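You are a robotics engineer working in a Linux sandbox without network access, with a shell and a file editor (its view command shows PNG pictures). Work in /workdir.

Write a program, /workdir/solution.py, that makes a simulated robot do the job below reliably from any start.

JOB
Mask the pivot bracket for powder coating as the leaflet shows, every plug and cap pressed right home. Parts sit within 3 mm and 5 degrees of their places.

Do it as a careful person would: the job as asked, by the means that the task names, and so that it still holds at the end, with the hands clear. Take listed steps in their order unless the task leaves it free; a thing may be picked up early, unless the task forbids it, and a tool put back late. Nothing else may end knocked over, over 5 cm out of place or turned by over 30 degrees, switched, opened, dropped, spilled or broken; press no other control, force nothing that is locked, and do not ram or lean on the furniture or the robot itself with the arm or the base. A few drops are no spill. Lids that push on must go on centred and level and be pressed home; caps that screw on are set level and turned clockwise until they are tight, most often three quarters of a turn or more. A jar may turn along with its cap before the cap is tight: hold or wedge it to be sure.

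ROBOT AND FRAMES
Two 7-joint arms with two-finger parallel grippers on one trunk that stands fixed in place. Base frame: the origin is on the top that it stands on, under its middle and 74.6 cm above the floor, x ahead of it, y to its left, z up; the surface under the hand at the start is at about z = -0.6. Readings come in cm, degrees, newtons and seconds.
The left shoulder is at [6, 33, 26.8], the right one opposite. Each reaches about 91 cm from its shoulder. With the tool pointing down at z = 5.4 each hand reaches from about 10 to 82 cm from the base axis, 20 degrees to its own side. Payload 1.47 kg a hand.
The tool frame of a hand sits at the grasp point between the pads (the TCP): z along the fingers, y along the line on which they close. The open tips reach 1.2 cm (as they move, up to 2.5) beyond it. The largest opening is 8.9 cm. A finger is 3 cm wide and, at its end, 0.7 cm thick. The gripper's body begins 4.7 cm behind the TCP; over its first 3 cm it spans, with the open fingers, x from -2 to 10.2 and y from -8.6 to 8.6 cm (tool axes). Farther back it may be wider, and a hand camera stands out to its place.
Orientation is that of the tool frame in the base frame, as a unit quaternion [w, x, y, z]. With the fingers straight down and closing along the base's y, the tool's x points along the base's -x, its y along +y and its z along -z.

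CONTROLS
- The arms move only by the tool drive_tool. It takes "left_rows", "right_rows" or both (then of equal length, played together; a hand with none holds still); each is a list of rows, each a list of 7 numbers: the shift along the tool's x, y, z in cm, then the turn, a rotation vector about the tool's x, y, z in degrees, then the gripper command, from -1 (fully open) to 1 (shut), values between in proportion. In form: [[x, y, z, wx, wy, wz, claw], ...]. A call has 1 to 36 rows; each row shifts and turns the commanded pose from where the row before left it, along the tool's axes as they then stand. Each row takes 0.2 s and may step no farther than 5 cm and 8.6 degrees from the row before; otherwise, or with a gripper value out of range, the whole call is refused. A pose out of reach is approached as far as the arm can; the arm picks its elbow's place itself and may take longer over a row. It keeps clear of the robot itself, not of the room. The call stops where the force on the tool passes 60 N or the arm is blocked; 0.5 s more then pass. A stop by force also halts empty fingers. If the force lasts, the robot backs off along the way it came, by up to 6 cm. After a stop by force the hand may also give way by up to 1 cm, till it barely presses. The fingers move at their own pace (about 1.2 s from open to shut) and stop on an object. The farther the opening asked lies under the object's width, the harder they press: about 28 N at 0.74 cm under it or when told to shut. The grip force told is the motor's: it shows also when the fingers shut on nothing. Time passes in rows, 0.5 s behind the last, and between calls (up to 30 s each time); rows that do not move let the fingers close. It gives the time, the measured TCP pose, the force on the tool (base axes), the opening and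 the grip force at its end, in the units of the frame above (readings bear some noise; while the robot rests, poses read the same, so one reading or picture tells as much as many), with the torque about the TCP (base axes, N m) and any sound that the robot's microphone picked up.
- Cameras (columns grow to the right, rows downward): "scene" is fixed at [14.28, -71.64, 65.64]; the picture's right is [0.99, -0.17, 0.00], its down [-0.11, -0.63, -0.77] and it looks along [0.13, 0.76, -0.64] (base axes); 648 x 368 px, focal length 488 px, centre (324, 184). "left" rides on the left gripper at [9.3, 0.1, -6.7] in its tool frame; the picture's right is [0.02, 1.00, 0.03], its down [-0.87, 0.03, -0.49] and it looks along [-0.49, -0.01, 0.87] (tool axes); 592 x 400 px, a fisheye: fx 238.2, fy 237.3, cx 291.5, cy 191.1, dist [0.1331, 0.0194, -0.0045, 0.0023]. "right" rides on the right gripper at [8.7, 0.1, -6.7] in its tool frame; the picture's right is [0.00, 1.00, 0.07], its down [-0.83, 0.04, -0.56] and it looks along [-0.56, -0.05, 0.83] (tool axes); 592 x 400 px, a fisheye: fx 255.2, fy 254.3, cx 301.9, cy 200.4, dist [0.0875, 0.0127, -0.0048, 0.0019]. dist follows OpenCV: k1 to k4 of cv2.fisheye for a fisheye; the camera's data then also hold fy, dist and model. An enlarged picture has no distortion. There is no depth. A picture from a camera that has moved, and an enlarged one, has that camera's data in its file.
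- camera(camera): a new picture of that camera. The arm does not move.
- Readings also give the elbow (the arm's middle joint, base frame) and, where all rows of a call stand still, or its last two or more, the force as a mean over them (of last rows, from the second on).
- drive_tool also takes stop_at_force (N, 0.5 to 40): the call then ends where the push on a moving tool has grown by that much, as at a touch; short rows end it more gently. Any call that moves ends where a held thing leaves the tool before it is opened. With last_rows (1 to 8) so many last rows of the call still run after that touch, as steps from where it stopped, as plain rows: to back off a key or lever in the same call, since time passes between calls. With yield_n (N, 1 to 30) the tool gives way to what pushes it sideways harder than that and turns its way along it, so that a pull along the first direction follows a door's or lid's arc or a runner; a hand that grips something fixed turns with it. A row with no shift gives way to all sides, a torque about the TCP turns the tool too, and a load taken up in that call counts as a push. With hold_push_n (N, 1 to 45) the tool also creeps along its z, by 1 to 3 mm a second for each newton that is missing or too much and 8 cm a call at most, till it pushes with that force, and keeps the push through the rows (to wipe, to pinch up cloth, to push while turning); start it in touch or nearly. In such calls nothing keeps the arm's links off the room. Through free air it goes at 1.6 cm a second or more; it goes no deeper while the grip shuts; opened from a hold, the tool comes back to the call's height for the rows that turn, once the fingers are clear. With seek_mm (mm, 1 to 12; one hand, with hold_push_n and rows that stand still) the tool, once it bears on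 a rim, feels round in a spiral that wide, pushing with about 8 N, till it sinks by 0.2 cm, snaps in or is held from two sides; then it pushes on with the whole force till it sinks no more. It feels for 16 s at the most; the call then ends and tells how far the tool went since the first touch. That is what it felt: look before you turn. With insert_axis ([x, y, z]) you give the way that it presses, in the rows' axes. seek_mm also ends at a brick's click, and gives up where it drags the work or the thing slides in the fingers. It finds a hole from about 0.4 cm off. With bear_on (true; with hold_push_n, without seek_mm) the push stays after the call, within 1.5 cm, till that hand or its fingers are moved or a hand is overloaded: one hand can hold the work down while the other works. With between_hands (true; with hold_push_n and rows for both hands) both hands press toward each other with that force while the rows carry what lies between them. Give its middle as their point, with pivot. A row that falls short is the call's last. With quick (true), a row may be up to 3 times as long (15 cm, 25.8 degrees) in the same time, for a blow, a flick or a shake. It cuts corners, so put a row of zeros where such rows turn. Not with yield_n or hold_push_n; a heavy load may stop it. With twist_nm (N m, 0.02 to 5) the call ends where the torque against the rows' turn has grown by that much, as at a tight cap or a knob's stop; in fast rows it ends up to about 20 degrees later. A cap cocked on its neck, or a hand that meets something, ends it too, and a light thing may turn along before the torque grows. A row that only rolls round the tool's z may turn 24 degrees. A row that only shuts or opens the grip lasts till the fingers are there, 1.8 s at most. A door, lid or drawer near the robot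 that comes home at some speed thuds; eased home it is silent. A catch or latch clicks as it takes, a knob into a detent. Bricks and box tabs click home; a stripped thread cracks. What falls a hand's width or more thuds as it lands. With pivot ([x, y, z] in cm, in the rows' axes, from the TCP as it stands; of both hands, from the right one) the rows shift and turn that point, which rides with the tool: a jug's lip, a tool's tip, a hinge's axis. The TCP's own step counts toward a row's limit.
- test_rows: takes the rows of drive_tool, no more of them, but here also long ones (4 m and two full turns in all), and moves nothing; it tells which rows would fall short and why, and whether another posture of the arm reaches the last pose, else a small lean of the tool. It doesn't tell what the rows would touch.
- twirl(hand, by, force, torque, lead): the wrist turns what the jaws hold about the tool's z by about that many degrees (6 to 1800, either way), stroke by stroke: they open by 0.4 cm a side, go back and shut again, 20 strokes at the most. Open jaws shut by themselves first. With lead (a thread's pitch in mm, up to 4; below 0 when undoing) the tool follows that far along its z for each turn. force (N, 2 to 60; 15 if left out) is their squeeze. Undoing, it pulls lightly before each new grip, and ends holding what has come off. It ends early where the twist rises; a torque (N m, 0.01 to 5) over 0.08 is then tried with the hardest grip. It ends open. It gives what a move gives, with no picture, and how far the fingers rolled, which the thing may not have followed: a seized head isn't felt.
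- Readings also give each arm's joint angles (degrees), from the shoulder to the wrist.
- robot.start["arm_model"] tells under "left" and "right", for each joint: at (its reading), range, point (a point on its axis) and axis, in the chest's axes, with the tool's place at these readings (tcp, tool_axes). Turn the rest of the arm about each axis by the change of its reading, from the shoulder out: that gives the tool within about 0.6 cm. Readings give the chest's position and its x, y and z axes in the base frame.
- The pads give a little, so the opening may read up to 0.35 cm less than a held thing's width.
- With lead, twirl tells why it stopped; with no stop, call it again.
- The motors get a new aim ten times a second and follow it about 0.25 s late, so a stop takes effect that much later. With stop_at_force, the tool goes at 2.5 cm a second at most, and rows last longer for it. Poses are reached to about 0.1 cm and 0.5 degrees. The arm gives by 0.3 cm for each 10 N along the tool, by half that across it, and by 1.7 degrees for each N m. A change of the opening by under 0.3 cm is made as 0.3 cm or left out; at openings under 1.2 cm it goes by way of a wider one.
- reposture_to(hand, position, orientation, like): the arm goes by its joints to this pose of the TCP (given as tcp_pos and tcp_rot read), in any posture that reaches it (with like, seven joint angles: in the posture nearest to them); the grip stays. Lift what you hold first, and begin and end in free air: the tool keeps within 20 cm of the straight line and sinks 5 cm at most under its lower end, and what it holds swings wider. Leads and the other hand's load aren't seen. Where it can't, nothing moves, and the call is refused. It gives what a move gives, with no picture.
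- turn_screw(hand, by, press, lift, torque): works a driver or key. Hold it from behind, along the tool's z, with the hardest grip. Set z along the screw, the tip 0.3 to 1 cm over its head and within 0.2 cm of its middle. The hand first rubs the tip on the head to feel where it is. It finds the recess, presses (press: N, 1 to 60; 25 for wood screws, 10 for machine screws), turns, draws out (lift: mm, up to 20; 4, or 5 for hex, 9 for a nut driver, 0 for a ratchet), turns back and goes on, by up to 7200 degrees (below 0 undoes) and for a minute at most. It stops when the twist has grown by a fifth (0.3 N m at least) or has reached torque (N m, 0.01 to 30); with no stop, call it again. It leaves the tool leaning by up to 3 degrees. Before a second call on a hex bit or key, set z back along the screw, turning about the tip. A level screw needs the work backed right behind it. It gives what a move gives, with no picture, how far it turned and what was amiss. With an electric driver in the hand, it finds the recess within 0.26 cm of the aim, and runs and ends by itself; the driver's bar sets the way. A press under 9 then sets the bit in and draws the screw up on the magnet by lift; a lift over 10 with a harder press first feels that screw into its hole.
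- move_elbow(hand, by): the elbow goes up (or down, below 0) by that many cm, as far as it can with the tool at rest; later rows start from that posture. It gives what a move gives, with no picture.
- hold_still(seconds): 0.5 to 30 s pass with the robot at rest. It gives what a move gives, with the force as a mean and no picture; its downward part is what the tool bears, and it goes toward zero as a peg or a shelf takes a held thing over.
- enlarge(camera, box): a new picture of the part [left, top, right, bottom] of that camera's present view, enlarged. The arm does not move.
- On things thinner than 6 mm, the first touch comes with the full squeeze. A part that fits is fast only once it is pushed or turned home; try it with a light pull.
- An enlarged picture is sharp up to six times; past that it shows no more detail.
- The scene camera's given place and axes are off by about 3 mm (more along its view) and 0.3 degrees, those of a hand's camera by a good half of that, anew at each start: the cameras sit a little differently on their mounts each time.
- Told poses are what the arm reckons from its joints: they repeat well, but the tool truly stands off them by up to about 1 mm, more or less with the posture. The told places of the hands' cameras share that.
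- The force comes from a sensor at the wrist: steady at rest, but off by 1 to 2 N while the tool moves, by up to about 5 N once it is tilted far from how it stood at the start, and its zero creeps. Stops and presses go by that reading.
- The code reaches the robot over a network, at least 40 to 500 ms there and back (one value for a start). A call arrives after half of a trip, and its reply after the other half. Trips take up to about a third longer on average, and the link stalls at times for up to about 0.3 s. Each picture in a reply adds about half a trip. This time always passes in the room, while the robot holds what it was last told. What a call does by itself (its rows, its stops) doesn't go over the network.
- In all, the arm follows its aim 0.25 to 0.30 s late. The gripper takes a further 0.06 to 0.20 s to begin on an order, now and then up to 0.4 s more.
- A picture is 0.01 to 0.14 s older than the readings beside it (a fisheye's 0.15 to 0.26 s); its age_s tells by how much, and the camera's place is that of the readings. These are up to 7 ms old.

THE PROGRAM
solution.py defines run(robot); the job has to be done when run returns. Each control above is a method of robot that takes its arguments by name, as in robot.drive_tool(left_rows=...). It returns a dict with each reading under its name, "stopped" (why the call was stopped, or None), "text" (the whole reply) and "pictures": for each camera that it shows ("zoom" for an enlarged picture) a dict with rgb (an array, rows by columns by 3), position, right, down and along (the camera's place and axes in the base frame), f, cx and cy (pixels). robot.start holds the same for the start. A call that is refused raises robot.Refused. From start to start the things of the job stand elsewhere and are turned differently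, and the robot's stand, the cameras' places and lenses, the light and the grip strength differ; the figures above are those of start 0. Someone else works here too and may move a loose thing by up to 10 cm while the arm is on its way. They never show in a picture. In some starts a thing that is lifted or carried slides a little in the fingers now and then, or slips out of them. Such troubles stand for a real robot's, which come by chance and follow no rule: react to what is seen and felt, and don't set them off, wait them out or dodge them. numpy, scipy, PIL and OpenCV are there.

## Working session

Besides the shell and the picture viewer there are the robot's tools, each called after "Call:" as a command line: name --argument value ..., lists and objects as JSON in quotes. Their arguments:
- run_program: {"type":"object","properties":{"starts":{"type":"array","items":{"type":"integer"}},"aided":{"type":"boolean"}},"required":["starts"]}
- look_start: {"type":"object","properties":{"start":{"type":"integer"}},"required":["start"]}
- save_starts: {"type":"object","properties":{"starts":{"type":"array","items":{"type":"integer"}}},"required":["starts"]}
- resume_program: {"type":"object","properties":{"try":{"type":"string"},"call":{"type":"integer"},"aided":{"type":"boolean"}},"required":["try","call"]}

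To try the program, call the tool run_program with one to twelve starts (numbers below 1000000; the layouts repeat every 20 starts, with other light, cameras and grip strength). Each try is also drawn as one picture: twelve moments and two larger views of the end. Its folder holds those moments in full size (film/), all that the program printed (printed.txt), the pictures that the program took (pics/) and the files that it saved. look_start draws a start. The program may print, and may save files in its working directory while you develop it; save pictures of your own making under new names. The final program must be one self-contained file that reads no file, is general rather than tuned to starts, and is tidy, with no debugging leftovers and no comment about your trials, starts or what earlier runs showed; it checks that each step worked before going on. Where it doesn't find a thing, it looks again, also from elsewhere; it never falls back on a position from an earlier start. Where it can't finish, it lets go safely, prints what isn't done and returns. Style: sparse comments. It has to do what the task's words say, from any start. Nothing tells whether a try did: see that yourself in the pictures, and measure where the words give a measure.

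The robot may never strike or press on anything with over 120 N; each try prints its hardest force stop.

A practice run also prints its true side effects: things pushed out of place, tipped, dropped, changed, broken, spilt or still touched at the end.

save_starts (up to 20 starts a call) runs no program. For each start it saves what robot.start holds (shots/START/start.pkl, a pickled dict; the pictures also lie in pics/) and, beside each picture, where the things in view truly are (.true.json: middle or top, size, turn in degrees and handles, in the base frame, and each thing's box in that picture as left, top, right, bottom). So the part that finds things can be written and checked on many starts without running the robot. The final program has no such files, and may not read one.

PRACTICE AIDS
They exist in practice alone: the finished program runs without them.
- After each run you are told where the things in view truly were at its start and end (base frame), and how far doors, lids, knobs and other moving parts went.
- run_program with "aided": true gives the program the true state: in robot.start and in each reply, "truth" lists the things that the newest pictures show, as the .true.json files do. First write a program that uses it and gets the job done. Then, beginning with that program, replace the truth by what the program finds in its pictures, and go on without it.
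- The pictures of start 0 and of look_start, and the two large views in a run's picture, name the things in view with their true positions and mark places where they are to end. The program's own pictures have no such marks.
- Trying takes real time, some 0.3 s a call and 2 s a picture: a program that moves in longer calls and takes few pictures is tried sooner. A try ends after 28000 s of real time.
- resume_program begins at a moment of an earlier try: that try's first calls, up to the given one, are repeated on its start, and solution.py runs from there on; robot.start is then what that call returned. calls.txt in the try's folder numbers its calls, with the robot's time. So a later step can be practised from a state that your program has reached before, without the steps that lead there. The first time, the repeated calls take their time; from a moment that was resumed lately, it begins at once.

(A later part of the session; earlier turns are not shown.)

```bash
cd /workdir && cat src/a_base.py
```

```text
"""Masks the pivot bracket: finds every plug and cap, sets it on its seat and presses it home.

Lengths are in cm, angles in degrees, forces in newtons. A hand's pose is its TCP, the heading of
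its camera side (yaw) and its lean (tilt; above zero with the camera side up).
"""
import contextlib
import copy

import cv2
import numpy as np
from numpy.linalg import norm
from scipy import ndimage
from scipy.spatial.transform import Rotation

X, Y, Z = np.eye(3)
TIP = 2.48
PAD = 1.6
WIDE_OPEN = 8.9
SIDEWAYS_GIVE = 0.035


def unit(v):
    v = np.asarray(v, float)
    return v / (norm(v, axis=-1, keepdims=True) + 1e-12)


def turn(vector):
    return Rotation.from_rotvec(np.radians(vector)).as_matrix()


def heading(v):
    return float(np.degrees(np.arctan2(v[1], v[0])))


def level(yaw):
    return np.array([np.cos(np.radians(yaw)), np.sin(np.radians(yaw)), 0.0])


def wrap(angle):
    return (angle + 180) % 360 - 180


def between(a, b):
    return float(np.degrees(np.arccos(np.clip(unit(a) @ unit(b), -1, 1))))


def tool_axes(yaw, tilt):
    return turn(Z * yaw) @ turn(-Y * tilt) @ np.diag([1.0, -1.0, -1.0])


def crosses_box(points, eye, low, high):
    """Whether the line of sight from each point to the eye passes through a box."""
    way = eye - points
    way = np.where(np.abs(way) < 1e-9, 1e-9, way)
    a, b = (np.array(low) - points) / way, (np.array(high) - points) / way
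    return np.maximum(np.minimum(a, b).max(-1), 0) < np.minimum(np.maximum(a, b).min(-1), 1)


class View:
    """A picture of a hand camera, with the hand's pose and opening when it was taken."""

    def __init__(self, picture, tcp, tool, opening, mount):
        self.rgb = picture.get('rgb')
        self.told_eye = np.array(picture['position'], float)
        self.told_axes = np.array([picture['right'], picture['down'], picture['along']], float).T
        self.focal = np.array([picture['f'], picture.get('fy', picture['f'])], float)
        self.centre = np.array([picture['cx'], picture['cy']], float)
        self.dist = picture['dist'] if picture.get('model') == 'fisheye' else None
        self.tcp, self.tool, self.opening = tcp, tool, opening
        self.correct(mount)

    def correct(self, mount):
        self.eye = self.told_eye + self.told_axes @ mount[:3]
        self.axes = self.told_axes @ turn(mount[3:])

    def squashed(self, share):
        """This view for a thing that the fingers squeeze to a share of its width."""
        view, y = copy.copy(self), self.tool[:, 1]
        view.eye = self.eye + y * ((self.eye - self.tcp) @ y) * (1 / share - 1)
        view.axes = (np.eye(3) - (1 - share) * np.outer(y, y)) @ self.axes
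        return view

    def project(self, points):
        q = (np.asarray(points, float) - self.eye) @ self.axes
        if self.dist is None:
            gain = 1 / np.maximum(q[..., 2], 1e-3)
        else:
            r = np.hypot(q[..., 0], q[..., 1]) + 1e-9
            t = np.arctan2(r, q[..., 2])
            gain = t * np.polyval([*self.dist[::-1], 1], t * t) / r
        return self.centre + self.focal * q[..., :2] * gain[..., None]

    def ray(self, pixel):
        return unit(self.axes @ np.append((np.asarray(pixel) - self.centre) / self.focal, 1))

    def at_height(self, pixel, z):
        ray = self.ray(pixel)
        return self.eye + ray * (z - self.eye[2]) / min(ray[2], -1e-3)

    def pixels_per_cm(self, point):
        return self.focal[0] / max((point - self.eye) @ self.axes[:, 2], 1.0)

    def spacing(self, a, b):
        """How far apart two points seem, in cm at the second one's distance."""
        return norm(self.project(a) - self.project(b)) / self.pixels_per_cm(b)

    def shows(self, points, margin=0.25):
        """Whether points lie inside the picture and aren't hidden by the hand itself."""
        points = np.asarray(points, float)
        uv = self.project(points)
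        seen = ((uv > 3) & (uv < np.array(self.rgb.shape[1::-1]) - 4)).all(-1)
        local, eye = (points - self.tcp) @ self.tool, (self.eye - self.tcp) @ self.tool
        gap, side = self.opening / 2 - margin, PAD + margin
        tip = TIP - 1.3 * (self.opening / WIDE_OPEN) ** 2 + margin
        for low, high in (([-side, gap, -5], [side, gap + 1.4 + 2 * margin, tip]),
                          ([-side, -gap - 1.4 - 2 * margin, -5], [side, -gap, tip]),
                          ([-side, gap, -9], [side, gap + 5, tip - 4]),
                          ([-side, -gap - 5, -9], [side, -gap, tip - 4]),
                          ([-3, -5.5, -30], [3.2, 5.5, -4.3])):
            seen &= ~crosses_box(local, eye, low, high)
        return seen


class Miss(Exception):
    """A step did not work."""


class Arm:
    def __init__(self, robot, side):
        self.robot, self.side = robot, side
        self.sign = 1 if side == 'left' else -1
        self.model = {k: np.array(v) for k, v in robot.start['arm_model'][side].items()}
        self.chest = np.array(robot.start['chest position'])
        self.shoulder = self.chest + self.model['point'][0]
        self.claw = -1.0
        self.mount = np.zeros(6)
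        self.snaps = 0
        self.grips_tried = []
        self.read(robot.start)
        self.resync()
        lens = robot.start['pictures'][side]
        lens = dict(lens, position=(lens['position'] - self.tcp) @ self.axes,
                    **{k: lens[k] @ self.axes for k in ('right', 'down', 'along')})
        self.lens = View(lens, np.zeros(3), np.eye(3), WIDE_OPEN, self.mount)

    def read(self, reply):
        w, x, y, z = reply[self.side + '_tcp_rot']
        self.axes = Rotation.from_quat([x, y, z, w]).as_matrix()
        self.tcp = np.array(reply[self.side + '_tcp_pos'], float)
        self.force = np.array(reply.get(self.side + '_mean force', reply[self.side + '_ft_force']), float)
        self.joints = np.array(reply[self.side + '_joint angles'], float)
        self.opening = reply[self.side + '_gripper_width']
        self.squeeze = reply[self.side + '_grasp_force']
        self.snaps += 'heard: snap' in reply['text']
        self.reply = reply

    @property
    def holding(self):
        return self.squeeze > 2 and self.opening > 0.5

    def bearing(self, point):
        return heading(point - self.shoulder)

    def unwound(self, point, yaw):
        """The same heading, counted so that the wrist needn't pass its end stop."""
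        return self.bearing(point) + wrap(yaw - self.bearing(point))

    def chain(self, joints):
        """Points on the joints' axes, those axes, and the tool's pose at these joint angles."""
        m = self.model
        steps = turn(m['axis'] * (joints - m['at'])[:, None])
        rot, shift, points, axes = np.eye(3), self.chest.copy(), [], []
        for step, point, axis in zip(steps, m['point'], m['axis']):
            points.append(rot @ point + shift)
            axes.append(rot @ axis)
            shift = shift + rot @ (point - step @ point)
            rot = rot @ step
        return np.array(points), np.array(axes), rot @ m['tcp'] + shift, rot @ m['tool_axes'].T

    def posture(self, tcp, yaw, tilt):
        """Joint angles with the elbow up for a pose, and how far they stay from their ends."""
        joints = np.array([-self.sign * self.bearing(tcp), 0, 0, 125, 0, 55,
                           self.sign * (yaw - self.bearing(tcp))], float)
        low, high = self.model['range'].T
        for k in range(30):
            points, axes, at, rot = self.chain(joints)
            goal = tool_axes(yaw, tilt * min(1, k / 15))
            error = np.r_[tcp - at, 20 * Rotation.from_matrix(goal @ rot.T).as_rotvec()]
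            jac = np.c_[np.cross(axes, at - points), 20 * axes].T
            inverse = jac.T @ np.linalg.inv(jac @ jac.T + np.eye(6))
            wish = np.clip(joints, low + 25, high - 25) - joints
            wish[2] -= 0.3 * joints[2]
            step = np.degrees(inverse @ error) + (np.eye(7) - inverse @ jac) @ wish * 0.5 * (k < 26)
            joints += step / max(1, np.abs(step).max() / 20)
        slack = np.minimum(joints - low, high - joints).min()
        return joints, slack if norm(error) < 0.3 else -90

    def strain(self, tcp, yaw, tilt):
        """The cost of a pose: infinite at the joints' ends, high near them or with the wrist bent backward."""
        joints, slack = self.posture(tcp, self.unwound(tcp, yaw), tilt)
        backward = abs(wrap(joints[4] + 180 * (joints[5] < 0)))
        return np.inf if slack < 4 else np.clip((backward - 95) / 20, 0, 3) + max(10 - slack, 0) / 5

    def drive(self, rows, **options):
        """Plays rows and tells why the call was stopped, if it was."""
        rows = [[float(v) for v in row] + [self.claw] for row in rows]
        self.read(self.robot.drive_tool(**{self.side + '_rows': rows}, **options))
        return self.reply['stopped']

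    def resync(self, yaw=None):
        """Takes the measured pose as the aim, its heading counted near a given one or as the wrist is wound."""
        if yaw is None:
            yaw = self.bearing(self.tcp) + self.sign * self.joints[6]
        self.aim, self.aim_axes = self.tcp.copy(), self.axes.copy()
        self.yaw = yaw + wrap(heading(np.cross(Z, self.axes[:, 1])) - yaw)
        self.tilt = float(np.degrees(np.arcsin(self.axes[2, 0])))

    def path(self, poses, step, angle):
        """Steps of x, y, z, yaw and tilt from the present aim through (tcp, yaw, tilt) poses."""
        steps = [np.r_[self.aim, self.yaw, self.tilt]]
        for pose in poses:
            start = steps[-1]
            change = np.hstack(pose) - start
            count = int(np.ceil(max(norm(change[:3]) / step, norm(change[3:]) / angle) - 1e-6))
            steps += [start + change * k / count for k in range(1, count + 1)]
        return steps[1:] or steps

    def rows(self, path):
        skew = np.degrees(Rotation.from_matrix(tool_axes(self.yaw, self.tilt).T @ self.aim_axes).as_rotvec())
        path = [np.r_[self.aim, self.yaw, self.tilt]] * (int(norm(skew)) + 1 - len(path)) + path
        aim, axes, rows = self.aim, self.aim_axes, []
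        for k, pose in enumerate(path, 1):
            new = tool_axes(*pose[3:]) @ turn(skew * (1 - k / len(path)))
            row = np.r_[(pose[:3] - aim) @ axes, np.degrees(Rotation.from_matrix(axes.T @ new).as_rotvec())]
            aim, axes = pose[:3], new
            rows.append(row)
        return rows

    def can(self, poses):
        rows = [row.tolist() + [self.claw] for row in self.rows(self.path(poses, 12, 20))]
        try:
            return self.robot.test_rows(**{self.side + '_rows': rows})['text'].startswith('every row')
        except self.robot.Refused:
            return False

    def follow(self, poses, step=4.5, **options):
        """Goes through poses; tells why it was stopped, if it was."""
        path = self.path(poses, step, 7.5)
        rows = self.rows(path)
        for k in range(0, len(rows), 36):
            stopped = self.drive(rows[k:k + 36], **options)
            if stopped:
                reached = min(path, key=lambda p: norm(p[:3] - self.tcp) + 40 * norm(tool_axes(*p[3:]) - self.axes))
                self.resync(reached[3])
                return stopped
        self.aim, self.yaw, self.tilt = poses[-1]
        self.aim_axes = tool_axes(self.yaw, self.tilt)
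        return None

    def move(self, poses, step=4.5, **options):
        """A move that ends in free air."""
        for _ in range(3):
            stopped = self.follow(poses, step, **options)
            miss = norm(self.tcp - self.aim)
            skew = np.degrees(Rotation.from_matrix(self.axes.T @ self.aim_axes).magnitude())
            if not stopped and miss < 0.2 and skew < 0.8:
                return
            self.resync(self.yaw)
            if stopped or miss > 2.5 or skew > 8:
                break
            poses = poses[-1:]
        if stopped or miss > 0.5 or skew > 2:
            raise Miss(stopped or 'a pose is out of reach')

    def shift(self, by, step=4.5):
        self.move([(self.aim + by, self.yaw, self.tilt)], step)

    def route(self, tcp, yaw, tilt, over):
        """Poses that rise to a height, cross over and come down on a pose."""
        tcp, yaw = np.asarray(tcp, float), self.unwound(tcp, yaw)
        start, end = np.append(self.aim[:2], max(self.aim[2], over)), np.append(tcp[:2], max(tcp[2], over))
        poses = [(start, self.yaw, self.tilt)]
        middle = (start + end) / 2 - self.shoulder * [1, 1, 0]
        reach = min(28, *(norm((p - self.shoulder)[:2]) for p in (start, end)))
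        if norm(middle[:2]) < reach:
            middle[:2] = unit(middle[:2]) * reach
            poses.append((middle + self.shoulder * [1, 1, 0], (self.yaw + yaw) / 2, (self.tilt + tilt) / 2))
        return poses + [(end, yaw, tilt), (tcp, yaw, tilt)]

    def feel(self, goal):
        """Goes slowly to a point; tells whether it met something on the way."""
        for _ in range(3):
            if self.follow([(self.aim + goal - self.tcp, self.yaw, self.tilt)], 0.3, stop_at_force=4):
                return True
            miss = norm(goal - self.tcp)
            if miss > 0.5:
                self.resync(self.yaw)
                raise Miss('a pose is out of reach')
            if miss < 0.06:
                break
        return False

    def push(self, goal, way, force, bias):
        """Pushes straight along a line, up to its goal, a force or a snap; tells how far short it ended.

        The arm bends aside under load, so each step aims off by as much as it is found to bend.
        """
        flat, snaps = np.eye(3) - np.outer(way, way), self.snaps
        for _ in range(30):
            load, left = self.force - bias, (goal - self.tcp) @ way
            if -load @ way > force or left < 0.04:
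                break
            step = min(0.35 if -load @ way < 42 else 0.2, left + 0.1)
            lead = (self.aim - self.tcp) @ way
            bend = flat @ (self.tcp - self.aim - SIDEWAYS_GIVE * load) * (1 + step * (lead > 0.25) / max(lead, 0.8))
            stopped = self.follow([(goal + way * (lead + step - left) - bend, self.yaw, self.tilt)], 0.25)
            if stopped or self.snaps > snaps:
                break
        return (goal - self.tcp) @ way

    def relax(self):
        self.follow([(self.tcp, self.yaw, self.tilt)], 0.8)

    def tug(self, way, bias):
        """Pulls lightly; tells whether the held thing is fast."""
        self.relax()
        start = self.tcp
        for _ in range(8):
            self.follow([(self.aim + 0.12 * way, self.yaw, self.tilt)])
            if (bias - self.force) @ way > 2.5:
                return True
            if (self.tcp - start) @ way > 0.3:
                break
        return False

    def set_opening(self, width):
        self.claw = float(np.clip(1 - 2 * width / WIDE_OPEN, -1, 1))

    def grip(self, width):
        self.set_opening(width)
        self.drive(np.zeros((2, 6)))

    def snapshot(self):
        picture = self.robot.camera(camera=self.side)['pictures'][self.side]
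        return View(picture, self.tcp, self.axes, self.opening, self.mount)

    def zoom(self, point, radius):
        """An enlarged picture of what lies within a radius of a point."""
        local = (point - self.tcp) @ self.axes
        size = np.array(self.lens.rgb.shape[1::-1])
        half = max(self.lens.focal[0] * np.arctan(radius / norm(local - self.lens.eye)), 30)
        middle = np.clip(self.lens.project(local), 20, size - 20)
        box = np.r_[np.maximum(middle - half, 0), np.minimum(middle + half, size)]
        picture = self.robot.enlarge(camera=self.side, box=[int(v) for v in box])['pictures']['zoom']
        return View(picture, self.tcp, self.axes, self.opening, self.mount)

    def viewpoint(self, point, yaw, tilt, distance):
        """The pose that shows a point clear of the fingers; at a tilt of 25 from straight above."""
        sight = turn(-25 * Y) @ Z
        return point - tool_axes(yaw, tilt) @ (self.lens.eye + distance * sight), yaw, tilt

    def unwind(self, tcp, yaw, tilt):
        """Goes by the joints to a pose with the elbow up, where they have drifted far from that."""
        start, change = self.joints, self.posture(tcp, yaw, tilt)[0] - self.joints
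        for share in np.linspace(0, 1, int(np.abs(change).max() / 35) + 1)[1:]:
            joints = start + share * change
            joints[3] -= 12 * np.sin(np.pi * share)
            _, _, at, axes = self.chain(joints)
            x, y, z, w = Rotation.from_matrix(axes).as_quat().tolist()
            with contextlib.suppress(self.robot.Refused):
                self.read(self.robot.reposture_to(hand=self.side, position=at.tolist(),
                                                  orientation=[w, x, y, z], like=joints.tolist()))
        self.resync()
```

```bash
cd /workdir && cat src/b_scene.py src/c_parts.py
```

```text
class Frame:
    """The place of something that stands level."""

    def __init__(self, origin, yaw):
        self.origin, self.yaw, self.axes = np.array(origin, float), yaw, turn(Z * yaw)

    def world(self, points):
        return self.origin + np.asarray(points, float) @ self.axes.T

    def local(self, points):
        return (np.asarray(points, float) - self.origin) @ self.axes


def sample(image, pixels):
    """The image's values at pixel places of any shape."""
    places = np.moveaxis(pixels[..., ::-1], -1, 0)
    if image.ndim == 2:
        return ndimage.map_coordinates(image, places, order=1, mode='nearest')
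    return np.stack([sample(image[..., k], pixels) for k in range(image.shape[2])], -1)


def grey(view):
    return cv2.GaussianBlur(view.rgb.astype(np.float32).mean(2), (0, 0), 1.0) + 15


def hues(rgb):
    """The logarithms of red over green and of green over blue."""
    return -np.diff(np.log(rgb), axis=-1)


def line(a, b, count):
    """Points along a line and its direction at each."""
    a, b = np.array(a, float), np.array(b, float)
    return a + (b - a) * (np.arange(count)[:, None] + 0.5) / count, np.tile(unit(b - a), (count, 1))


def circle(centre, radius, count, u=X, v=Y):
    t = np.arange(count)[:, None] * 2 * np.pi / count
    return centre + radius * (np.cos(t) * u + np.sin(t) * v), np.cos(t) * v - np.sin(t) * u


def outline(corners, spacing):
    return [line(a, b, int(norm(np.subtract(a, b)) / spacing) + 1) for a, b in zip(corners, corners[1:])]


def joined(curves):
    return np.vstack([c[0] for c in curves]), np.vstack([c[1] for c in curves])


def match_outline(views, images, curves, ranges, steps, full, depth=0):
    """The frame at which curves are best seen, bright on their left and dark on their right.

    ranges and steps are those of x, y, z and yaw; bright sides reach down from the curves by depth.
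    Gives the frame and its score, which is 1 where the contrast is full all along.
    """
    points, along = joined(curves)
    left = unit(np.cross(Z, along))
    masked = [np.where(hand_mask(v), image, np.nan) for v, image in zip(views, images)]

    def darkest(view, image, spots):
        last = np.array(image.shape[::-1]) - 1
        cells = [np.clip(np.rint(view.project(spots - d * Z)).astype(int), 0, last) for d in {0, depth}]
        return np.min([image[c[..., 1], c[..., 0]] for c in cells], 0)

    def scores(poses, reach):
        c, s = np.cos(np.radians(poses[:, 3:])), np.sin(np.radians(poses[:, 3:]))
        inner, outer = [np.stack([c * p[:, 0] - s * p[:, 1], s * p[:, 0] + c * p[:, 1], 0 * c + p[:, 2]], -1)
                        + poses[:, None, :3] for p in (points + reach * left, points - reach * left)]
        drop = np.clip([(darkest(v, m, inner) - darkest(v, m, outer)) / full for v, m in zip(views, masked)], -1, 1)
        nearness = np.array([(40 / norm(poses[:, None, :3] - v.eye, axis=-1)) ** 6 for v in views]) * np.isfinite(drop)
        return (np.nansum(drop * nearness, 0) / (nearness.sum(0) + 1e-9)).mean(1)

    def grid(axes):
        return np.stack(np.meshgrid(*axes), -1).reshape(-1, 4)

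    def ranked(poses, step):
        chunks = np.array_split(poses, len(poses) // 2000 + 1)
        return poses[np.argsort(-np.concatenate([scores(chunk, max(0.8 * step, 0.25)) for chunk in chunks]))]

    coarse = ranked(grid([np.arange(a, b + 1e-6, s) for (a, b), s in zip(ranges, steps)]), steps[0])
    around, found = grid([[-1, 0, 1]] * 4) * steps * [b > a for a, b in ranges], []
    while len(coarse) and len(found) < 3:
        near = norm((coarse - coarse[0])[:, :2], axis=1) < 9
        best, coarse = coarse[near], coarse[~near]
        for keep, share in ((40, 1 / 2), (16, 1 / 4), (6, 1 / 8), (3, 1 / 16)):
            poses = (best[:keep, None] + share * around).reshape(-1, 4)
            best = ranked(np.unique(poses.round(4), axis=0), share * steps[0])
        found.append((Frame(best[0, :3], best[0, 3]), scores(best[:1], 0.5 * steps[0])[0]))
    return max(found, key=lambda f: f[1])


def hand_mask(view):
    """Which pixels show the room rather than the hand or the lens's rim."""
    t, a = np.meshgrid(np.linspace(0, 1.08, 150), np.linspace(0, 2 * np.pi, 720))
    points = view.eye + 40 * np.stack([np.sin(t) * np.cos(a), np.sin(t) * np.sin(a), np.cos(t)], -1) @ view.axes.T
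    u, v = np.rint(view.project(points[view.shows(points)])).astype(int).T
    mask = np.zeros(view.rgb.shape[:2], np.uint8)
    mask[v, u] = 1
    size = int(view.focal[0] / 100) * 2 + 1
    mask = cv2.morphologyEx(mask, cv2.MORPH_CLOSE, np.ones((size, size), np.uint8))
    mask[[0, -1]] = mask[:, [0, -1]] = 0
    return mask > 0


# The bracket's frame: on the plate under the middle boss, x toward the wall.
PLATE_OVER_TABLE = 2.4
BRACKET_HOLES = [(-4.6, 10, 0), (-5, 0, 0), (-4.6, -10, 0), (5.2, 4.5, 6), (5.2, -4.5, 6)]
BRACKET_STUDS = [(0, 5, 0), (0, -5, 0), (-4.8, 5, 0), (-4.8, -5, 0)]
BRACKET_PINS = [(5.2, 10.5, 6), (5.2, -10.5, 6)]
BRACKET_PORTS = [(1.6, 9.6, 3.8), (1.6, -9.6, 3.8)]
BRACKET_BORE = (0, 0, 1.8)


def bracket_outline(spacing, round_holes):
    return (outline([(-1.5, 13, 0), (-6.8, 13, 0), (-6.8, -13, 0), (-1.5, -13, 0)], spacing)
            + outline([(3.2, -13, 6), (7.2, -13, 6), (7.2, 13, 6), (3.2, 13, 6)], spacing)
            + outline([(4.7, -1.4, 6), (4.7, 1.4, 6), (5.7, 1.4, 6), (5.7, -1.4, 6), (4.7, -1.4, 6)], spacing / 2)
            + [circle(hole, 0.5, round_holes, Y, X) for hole in BRACKET_HOLES])


def bracket_edges(eye):
    """The bracket's edges that are seen from an eye in its frame."""
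    curves = bracket_outline(0.5, 20) + [line((3.2, -13, z), (3.2, 13, z), 50) for z in (0, 6)]
    curves += [circle(BRACKET_BORE, 1.2, 30)] + [circle(port, 0.8, 24, Y, Z) for port in BRACKET_PORTS]
    cylinders = (BRACKET_STUDS, Z, 0.4, 2.2), (BRACKET_PINS, Z, 0.7, 2.8), (BRACKET_PORTS, X, 1.4, 1.5)
    for feet, axis, radius, length in cylinders:
        for foot in feet:
            side = unit(np.cross(axis, foot - eye))
            for flank in (foot + radius * side, foot - radius * side):
                curves.append(line(flank + 0.2 * axis, flank + (length - 0.4) * axis, 6))
            if axis is Z:
                curves.append(circle(foot + length * Z, radius - 0.1, 16))
                curves.append([near_half[:9] for near_half in circle(foot, radius, 16, side, np.cross(Z, side))])
    points, along = joined(curves)
    hidden = (crosses_box(points, eye, (3.25, -12.95, 0), (7.15, 12.95, 5.95))
              | crosses_box(points, eye, (-1.7, -1.7, 0), (1.7, 1.7, 1.75)))
    for port in BRACKET_PORTS:
        hidden |= (points[:, 2] < 1) & crosses_box(points - port, eye - port, (0, -1.3, -1.3), (1.6, 1.3, 1.3))
    return points[~hidden], along[~hidden]


def image_normals(view, points, along):
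    pixels = view.project(points)
    return pixels, unit(view.project(points + 0.01 * along) - pixels)[:, ::-1] * [1, -1]


def profiles(image, pixels, normals, reach):
    """The image's slope across each edge point, every half pixel, and those offsets."""
    offsets = np.arange(-np.ceil(reach) - 1, np.ceil(reach) + 1.1, 0.5)
    places = pixels[:, None] + offsets[:, None] * normals[:, None]
    aside = normals[:, None, ::-1] * [1, -1]
    values = sum(sample(image, places + k * aside) for k in (-1.5, 0, 1.5)) / 3
    return 2 * np.gradient(values, axis=1), offsets


def strongest(slopes, offsets):
    """The offset and strength of the best peak in each profile, near ones preferred."""
    middle = slopes[:, 1:-1]
    peaks = middle * (middle >= slopes[:, :-2]) * (middle > slopes[:, 2:])
    k = (peaks * np.exp(-(offsets[1:-1] / offsets[-1]) ** 2)).argmax(1)
    rows = np.arange(len(k))
    a, b, c = slopes[rows, k], slopes[rows, k + 1], slopes[rows, k + 2]
    return offsets[k + 1] + 0.25 * np.clip((a - c) / (a - 2 * b + c - 1e-9), -1, 1), np.maximum(peaks[rows, k], 0)


def robust_step(misses, priors, x, reach, floor):
    """One step of a fit to misses in pixels, of which some are outliers."""
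    def residuals(x):
        return np.r_[misses(x), priors(x)]

    base = residuals(x)
    jac = np.array([(residuals(x + 1e-3 * e) - base) / 1e-3 for e in np.eye(len(x))]).T
    step, weights, edges = np.zeros(len(x)), np.ones(len(base)), len(base) - len(priors(x))
    for scale in np.geomspace(max(reach, floor), max(floor, reach / 6), 12):
        weights[:edges] = 1 / (1 + ((base + jac @ step)[:edges] / scale) ** 2)
        step = -np.linalg.solve(jac.T @ (jac * weights[:, None]) + 1e-6 * np.eye(len(x)), jac.T @ (weights * base))
    return x + step


def fit_edges(views, edges, place, priors, x, reaches, parts=()):
    """Fits a thing's edges(eye) where no parts hide them. place(x) sets the views up and gives its frame.

    Gives x and the least share of edges that agree in any view.
    """
    images, covers = [grey(v) for v in views], [np.zeros(v.rgb.shape[:2], np.uint8) for v in views]
    for view, cover in zip(views, covers):
        for part in parts:
            if (part.centre - view.eye) @ view.axes[:, 2] > 4:
                part.paint(view, cover, 0, 1)
        cv2.dilate(cover, np.ones((int(view.focal[0] / 50) | 1,) * 2, np.uint8), cover)

    def misses(x):
        frame = place(x)
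        return [((v.project(frame.world(p)) - q) * n).sum(1) for v, (p, q, n, _) in zip(views, found)]

    for reach in reaches:
        frame, found = place(x), []
        for view, image, cover in zip(views, images, covers):
            points, along = edges(frame.local(view.eye))
            seen = view.shows(frame.world(points), 0.15) & (sample(cover, view.project(frame.world(points))) == 0)
            pixels, normals = image_normals(view, frame.world(points[seen]), along[seen] @ frame.axes.T)
            span = max(2, reach * view.pixels_per_cm(frame.origin))
            slopes, offsets = profiles(image, pixels, normals, span)
            offset, strength = strongest(np.abs(slopes), offsets)
            weight = np.clip(strength / sample(image, pixels) / 0.04 - 0.2, 0, 1)
            found.append((points[seen], pixels + offset[:, None] * normals, normals, weight))
        x = robust_step(lambda x: np.concatenate([m * f[3] for m, f in zip(misses(x), found)]), priors, x, span, 0.4)
    return x, min(np.sum((np.abs(m) < 1) & (f[3] > 0)) / max(len(m), 60) for m, f in zip(misses(x), found))


def calibrate(views, frame, height=None):
    """The bracket's frame and how the camera sits on the hand, from views at several turns."""
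    spread = np.r_[[0.17] * 6, ([0.04] * 3 + [0.06] * 3) * len(views)]

    def place(x):
        for view, slack in zip(views, x[10:].reshape(-1, 6)):
            view.correct(x[4:10] + slack)
        return Frame(x[:3], x[3])

    def priors(x):
        return np.append(x[4:] / spread, 0 if height is None else (x[2] - height) / 0.02)

    x = np.r_[frame.origin, frame.yaw, 0 * spread]
    x, agree = fit_edges(views, bracket_edges, place, priors, x, (0.8, 0.6, 0.6, 0.4, 0.25, 0.15, 0.1, 0.1, 0.07))
    return place(x), x[4:10], agree


def search_bracket(views, middle=(36, -2, 2, 0), spread=(16, 26, 0.5, 50)):
    """Looks for the bracket within a spread of x, y, z and yaw."""
    ranges = np.c_[np.subtract(middle, spread), np.add(middle, spread)]
    return match_outline(views, [np.log(grey(v)) for v in views], bracket_outline(1.3, 4), ranges, [1, 1, 1, 5], 0.4)


def rectangle(half, z, spacing):
    x, y = half
    return outline([(-x, -y, z), (x, -y, z), (x, y, z), (-x, y, z), (-x, -y, z)], spacing)


class Kind:
    """A kind of plug or cap: its profile as (distance from the middle toward the nose, radius)."""

    def __init__(self, name, profile, held, rests):
        self.name, self.is_plug = name, name.endswith('plug')
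        self.half = profile[-1][0] / 2
        self.profile = np.array(profile, float) - [self.half, 0]
        self.radius, self.widest = profile[1][1], self.profile[:, 1].max()
        self.held = held
        self.rests = rests

    def reach(self, axis, direction):
        """How far it stands out from its middle in a direction."""
        along = axis @ direction
        return (self.profile @ [along, np.sqrt(max(0, 1 - along ** 2))]).max()


def plug(name, head, flange, shank, rests):
    return Kind(name, [(0, head - 0.17), (0.18, head), (1.92, head), (1.92, flange), (2.19, flange),
                       (2.19, shank), (2.92, shank), (3.4, shank - 0.17)], 1.92, rests)


def cap(name, radius, length):
    return Kind(name, [(0, radius - 0.16), (0.21, radius), (length - 0.24, radius),
                       (length - 0.24, radius + 0.08), (length, radius + 0.08)], length - 0.24, [0])


BLUE = plug('medium plug', 0.8, 1.15, 0.8, [11, -20])
GREEN = plug('large plug', 1.0, 1.5, 1.2, [-20, 15])
RED = plug('small plug', 0.65, 0.85, 0.5, [6])
YELLOW = cap('thin cap', 0.67, 2.77)
ORANGE = cap('wide cap', 0.97, 3.36)
KINDS = [BLUE, GREEN, RED, YELLOW, ORANGE]
SHANK = 1.2
WIDE_SEARCH = (0.5, 0.4, 0.25, 0.15, 0.1, 0.06)


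def across(axis):
    u = unit(np.cross(axis, Z if abs(axis[2]) < 0.9 else X))
    return u, np.cross(axis, u)


class Part:
    """A plug or cap with its middle and the direction from its back to its nose.

    A sunk plug has its shank in a hole.
    """

    def __init__(self, kind, centre, axis, sunk=False, score=0.0):
        self.kind, self.centre, self.axis = kind, np.array(centre, float), unit(axis)
        self.sunk, self.score = sunk, score
        self.profile = kind.profile[:5] if sunk else kind.profile

    def posed(self, centre, axis, score=0.0):
        return Part(self.kind, centre, axis, self.sunk, score)

    def carried(self, tcp, axes):
        """Where it is, if its own pose is that in a tool's frame."""
        return self.posed(tcp + axes @ self.centre, axes @ self.axis)

    def in_tool(self, tcp, axes):
        return Part(self.kind, (self.centre - tcp) @ axes, self.axis @ axes, score=self.score)

    @property
    def nose(self):
        return self.at(2 * self.kind.half)

    @property
    def flange(self):
        return self.at(self.kind.held + 0.13)

    @property
    def lowest(self):
        return self.centre[2] - self.kind.reach(self.axis, -Z)

    @property
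    def upright(self):
        return abs(self.axis[2]) > 0.97

    def at(self, distance):
        """The point on its axis at a distance from its back."""
        return self.centre + (distance - self.kind.half) * self.axis

    def rings(self, count):
        u, v = across(self.axis)
        return [circle(self.centre + s * self.axis, r, count, u, v) for s, r in self.profile]

    def paint(self, view, canvas, corner, zoom):
        rings = (view.project([ring[0] for ring in self.rings(36)]) - corner) * zoom
        for a, b in zip(rings, rings[1:]):
            cv2.fillConvexPoly(canvas, cv2.convexHull(np.rint(np.r_[a, b] * 16).astype(np.int32)), 1, cv2.LINE_8, 4)
        return canvas

    def stencil(self, view, per_cm):
        """Its silhouette on a small square of its own, with that square's corner and zoom."""
        zoom, half = per_cm / view.pixels_per_cm(self.centre), int(2.9 * per_cm)
        corner = view.project(self.centre) - half / zoom
        return self.paint(view, np.zeros((2 * half + 1,) * 2, np.uint8), corner, zoom), corner, zoom

    def contour(self, view):
        """Its points on the silhouette, their pixels and the outward normals there."""
        curves = self.rings(32)
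        side = unit(np.cross(self.axis, view.eye - self.centre))
        front = np.cross(side, self.axis)
        for (s0, r0), (s1, r1) in zip(self.profile, self.profile[1:]):
            lean = r0 / max((view.eye - self.centre) @ front, 1e-6)
            if r0 == r1 and lean < 1:
                for k in (1, -1):
                    foot = self.centre + r0 * (lean * front + k * np.sqrt(1 - lean ** 2) * side)
                    curves.append(line(foot + s0 * self.axis, foot + s1 * self.axis, int((s1 - s0) / 0.2) + 1))
        points, along = joined(curves)
        pixels, normals = image_normals(view, points, along)
        mask, corner, zoom = self.stencil(view, 110)
        ahead, behind = (sample(mask, (pixels - corner) * zoom + k * normals).astype(int) for k in (1.6, -1.6))
        keep = (ahead != behind) & view.shows(points, -0.03)
        return points[keep], pixels[keep], (normals * (behind - ahead)[:, None])[keep]


class Palette:
    """Tells the parts' colours from the mat, the metal and the wood as one camera sees them."""

    def __init__(self, views, bench):
        pixels = np.vstack([cv2.blur(v.rgb, (5, 5))[::4, ::4].reshape(-1, 3) for v in views]) + 8.0
        tint = hues(pixels[pixels.mean(1) > 35])
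        cast = np.median(tint[np.abs(tint).max(1) < 0.3], 0)
        self.gain = np.exp([-cast[0], 0, cast[1]]).astype(np.float32)
        self.bench, self.last_wood = bench, np.array([0.12, 0.35])

    def balanced(self, view, blur=1.0):
        return (cv2.GaussianBlur(view.rgb.astype(np.float32), (0, 0), blur) + 8) * self.gain

    def wood(self, view):
        """The boards' hues, which shift with each picture's exposure."""
        tops = self.bench.board_tops()
        tops = tops[view.shows(tops)]
        tint = hues(sample(self.balanced(view), view.project(tops)))
        tint = tint[(tint.sum(1) > 0.15) & (tint[:, 0] < 0.4) & (tint[:, 1] < 0.65)]
        if len(tint) > 15:
            self.last_wood = np.median(tint, 0)
        return self.last_wood

    @staticmethod
    def mask(tint, wood, kind):
        red, yellow = np.moveaxis(tint, -1, 0)
        if kind is BLUE:
            return (red < -0.2) & (yellow < -0.22)
        if kind is GREEN:
            return (red < -0.35) & (yellow > 0.15)
        if kind is YELLOW:
            return (yellow - wood[1] - 0.9 * np.maximum(red - wood[0], 0) > 0.23) & (red < 0.55) & (red > -0.15)
        return ndimage.binary_fill_holes(red > (0.5 if kind is RED else min(wood[0] + 0.26, 0.41)))

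    def strength(self, view, kind):
        """An image that is high on this kind and about zero or less on everything round it."""
        r, g, b = np.moveaxis(self.balanced(view, 0.8), -1, 0)
        if kind in (BLUE, GREEN):
            return np.maximum((b if kind is BLUE else g) - r, -5)
        ratios = np.exp(self.wood(view))
        return np.maximum(np.minimum(g, 1.1 * r) - b * ratios[1] if kind is YELLOW else r - g * ratios[0], -5)

    def purity(self, view, kind):
        """Likewise, but as high in the shade as in the light."""
        return 100 * self.strength(view, kind) / self.balanced(view, 0.8).max(-1)


def refine(part, views, images, priors, reaches=(0.3, 0.2, 0.12, 0.08, 0.06)):
    """Fits a part's silhouette; priors(centre, axis) holds it to what is known.

    The part's score tells how much of its outline is met.
    """
    for reach in reaches:
        found, (u, v) = [], across(part.axis)
        for view, image in zip(views, images):
            points, pixels, normals = part.contour(view)
            if len(points) < 8:
                return part.posed(part.centre, part.axis)
            per_cm = view.pixels_per_cm(part.centre)
            slopes, offsets = profiles(image, pixels, normals, max(2, reach * per_cm))
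            offset, strength = strongest(-slopes, offsets)
            weight = np.clip(strength / max(0.5 * np.percentile(strength, 75), 3) - 0.3, 0, 1)
            edge = pixels + offset[:, None] * normals
            found.append((view, points - part.centre, edge, normals, weight, min(1, 40 / per_cm)))

        def moved(x):
            return part.centre + x[:3], turn(30 * (x[3] * u + x[4] * v))

        def misses(x):
            centre, rot = moved(x)
            return [((view.project(centre + p @ rot.T) - q) * n).sum(1) * scale for view, p, q, n, _, scale in found]

        x = robust_step(lambda x: np.concatenate([m * f[4] for m, f in zip(misses(x), found)]),
                        lambda x: priors(moved(x)[0], moved(x)[1] @ part.axis), np.zeros(5), reach * 40, 0.6)
        x /= max(1, np.abs(x).max() / 0.6)
        score = min(np.mean((f[4] > 0) / (1 + (m / 1.2) ** 2)) for m, f in zip(misses(x), found))
        part = part.posed(moved(x)[0], moved(x)[1] @ part.axis, score)
    return part


def at_rest(guess, sink, lean):
    """Priors that hold a part to the height and slope of a guess."""
    def priors(centre, axis):
        slope = (axis - guess.axis)[:2] if abs(guess.axis[2]) > 0.9 else (axis - guess.axis)[2:]
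        return np.r_[(centre - guess.centre) / [2, 2, sink], slope / np.radians(lean)]
    return priors


def settle_pose(options, views, images):
    """Of the poses that fit a first view, the one that a second view bears out best."""
    fits = []
    for option in options:
        again = refine(option, views[1:], images[1:], at_rest(option, 0.01, 0.2), WIDE_SEARCH)
        apart = norm(again.centre - option.centre) + between(again.axis, option.axis) / 50
        score = (option.score + again.score) / 2 - 0.5 * max(apart - 0.2, 0) - 0.04 * (option.axis[2] > 0.9)
        fits.append(option.posed((option.centre + again.centre) / 2, option.axis + again.axis, score))
    if max(fit.score for fit in fits) < 0.65:
        for fit in list(fits):
            free = refine(fit, views, images, at_rest(fit, 1, 10), WIDE_SEARCH[:3] + WIDE_SEARCH)
            rests = abs(free.centre[2] - fit.centre[2]) < 0.35 and between(free.axis, fit.axis) < 7
            if abs(fit.lowest - free.lowest) < 0.5:
                free.centre[2] += fit.lowest - free.lowest
            fits.append(fit.posed(fit.centre, fit.axis, free.score + 0.1) if rests else free)
    return max(fits, key=lambda fit: fit.score)


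def resting_poses(kind, view, pixel, floors):
    """The ways in which a part seen at a pixel may rest on these heights."""
    axes = [-Z, Z] + [level(yaw) * np.cos(np.radians(rise)) + Z * np.sin(np.radians(rise))
                      for rise in kind.rests for yaw in range(0, 360, 15)]
    for floor, has_holes in floors:
        for axis in axes:
            yield Part(kind, view.at_height(pixel, floor + kind.reach(axis, -Z)), axis)
        if has_holes and kind.is_plug:
            yield Part(kind, view.at_height(pixel, floor + kind.half - SHANK), -Z, sunk=True)


def best_overlaps(guesses, view, mask, pixel):
    """Shifts each guess to where it best covers the mask near a pixel; the best come first."""
    per_cm = view.pixels_per_cm(guesses[0].centre)
    zoom, size, play = 14 / per_cm, 85, 28
    corner = pixel - (size // 2) / zoom
    warp = np.c_[np.eye(2) * zoom, play - corner * zoom]
    patch = cv2.warpAffine(cv2.blur(mask.astype(np.float32), (int(1 / zoom) | 1,) * 2), warp, (size + 2 * play,) * 2)
    shifted = []
    for guess in guesses:
        inside = guess.paint(view, np.zeros((size, size), np.uint8), corner, zoom)
        ring = cv2.dilate(inside, np.ones((5, 5), np.uint8)) - inside
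        weights = (inside / max(inside.sum(), 1) - 0.6 * ring / max(ring.sum(), 1)).astype(np.float32)
        _, score, _, at = cv2.minMaxLoc(cv2.matchTemplate(patch, weights, cv2.TM_CCORR))
        centre = view.at_height(pixel + (np.array(at) - play) / zoom, guess.centre[2])
        shifted.append(guess.posed(centre, guess.axis, score))
    return sorted(shifted, key=lambda p: -p.score)


def distinct(parts, count):
    kept = []
    for part in parts:
        if len(kept) < count and part.score > parts[0].score - 0.15 and not any(
                between(part.axis, k.axis) < 25 and abs(part.centre[2] - k.centre[2]) < 0.3 for k in kept):
            kept.append(part)
    return kept


def find_parts(view, palette, bench):
    """The parts that a view shows. Each has its likely poses in .options, the best first."""
    tint, wood, parts = hues(palette.balanced(view)), palette.wood(view), []
    for kind in KINDS:
        per_cm = view.pixels_per_cm(view.at_height(np.array(view.rgb.shape[:2]) / 2, bench.table))
        brush = cv2.getStructuringElement(cv2.MORPH_ELLIPSE, (int(0.45 * per_cm) | 1,) * 2)
        mask, image = palette.mask(tint, wood, kind).astype(np.uint8), palette.strength(view, kind)
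        for _ in range(14):
            blobs = cv2.morphologyEx(mask, cv2.MORPH_OPEN, brush)
            count, labels, stats, middles = cv2.connectedComponentsWithStats(blobs)
            if count < 2:
                break
            k = stats[1:, cv2.CC_STAT_AREA].argmax() + 1
            blob, pixel = labels == k, middles[k]
            spot = view.at_height(pixel, bench.table + 2)
            area = stats[k, cv2.CC_STAT_AREA] / view.pixels_per_cm(spot) ** 2
            redness = np.median(tint[blob][:, 0])
            wrong_red = (kind is RED and redness < 0.65) or (kind is ORANGE and redness > 0.98)
            done = blob.astype(np.uint8)
            if 1.5 * kind.radius ** 2 < area < 30 and not wrong_red and bench.may_hold(view, pixel):
                guesses = list(resting_poses(kind, view, pixel, bench.floors(view, pixel)))
                near = mask * cv2.dilate(done, brush, iterations=2)
                options = [refine(g, [view], [image], at_rest(g, 0.01, 0.2), (0.25, 0.15, 0.08))
                           for g in distinct(best_overlaps(guesses, view, near, pixel), 6)]
                options.sort(key=lambda p: 0.05 * (p.axis[2] > 0.9) - p.score)
                part = options[0]
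                cover = part.paint(view, np.zeros_like(mask), 0, 1)
                if part.score > 0.45 and near[cover > 0].mean() > 0.6:
                    part.options, part.redness, done = options, redness, cover
                    parts.append(part)
            mask[cv2.dilate(done, brush) > 0] = 0
    parts.sort(key=lambda p: -p.score - 0.6 * (p.redness - 0.82) * (p.kind is RED))
    kept = []
    for part in parts:
        if all(view.spacing(part.centre, other.centre) > 0.9 for other in kept):
            kept.append(part)
    return kept
```

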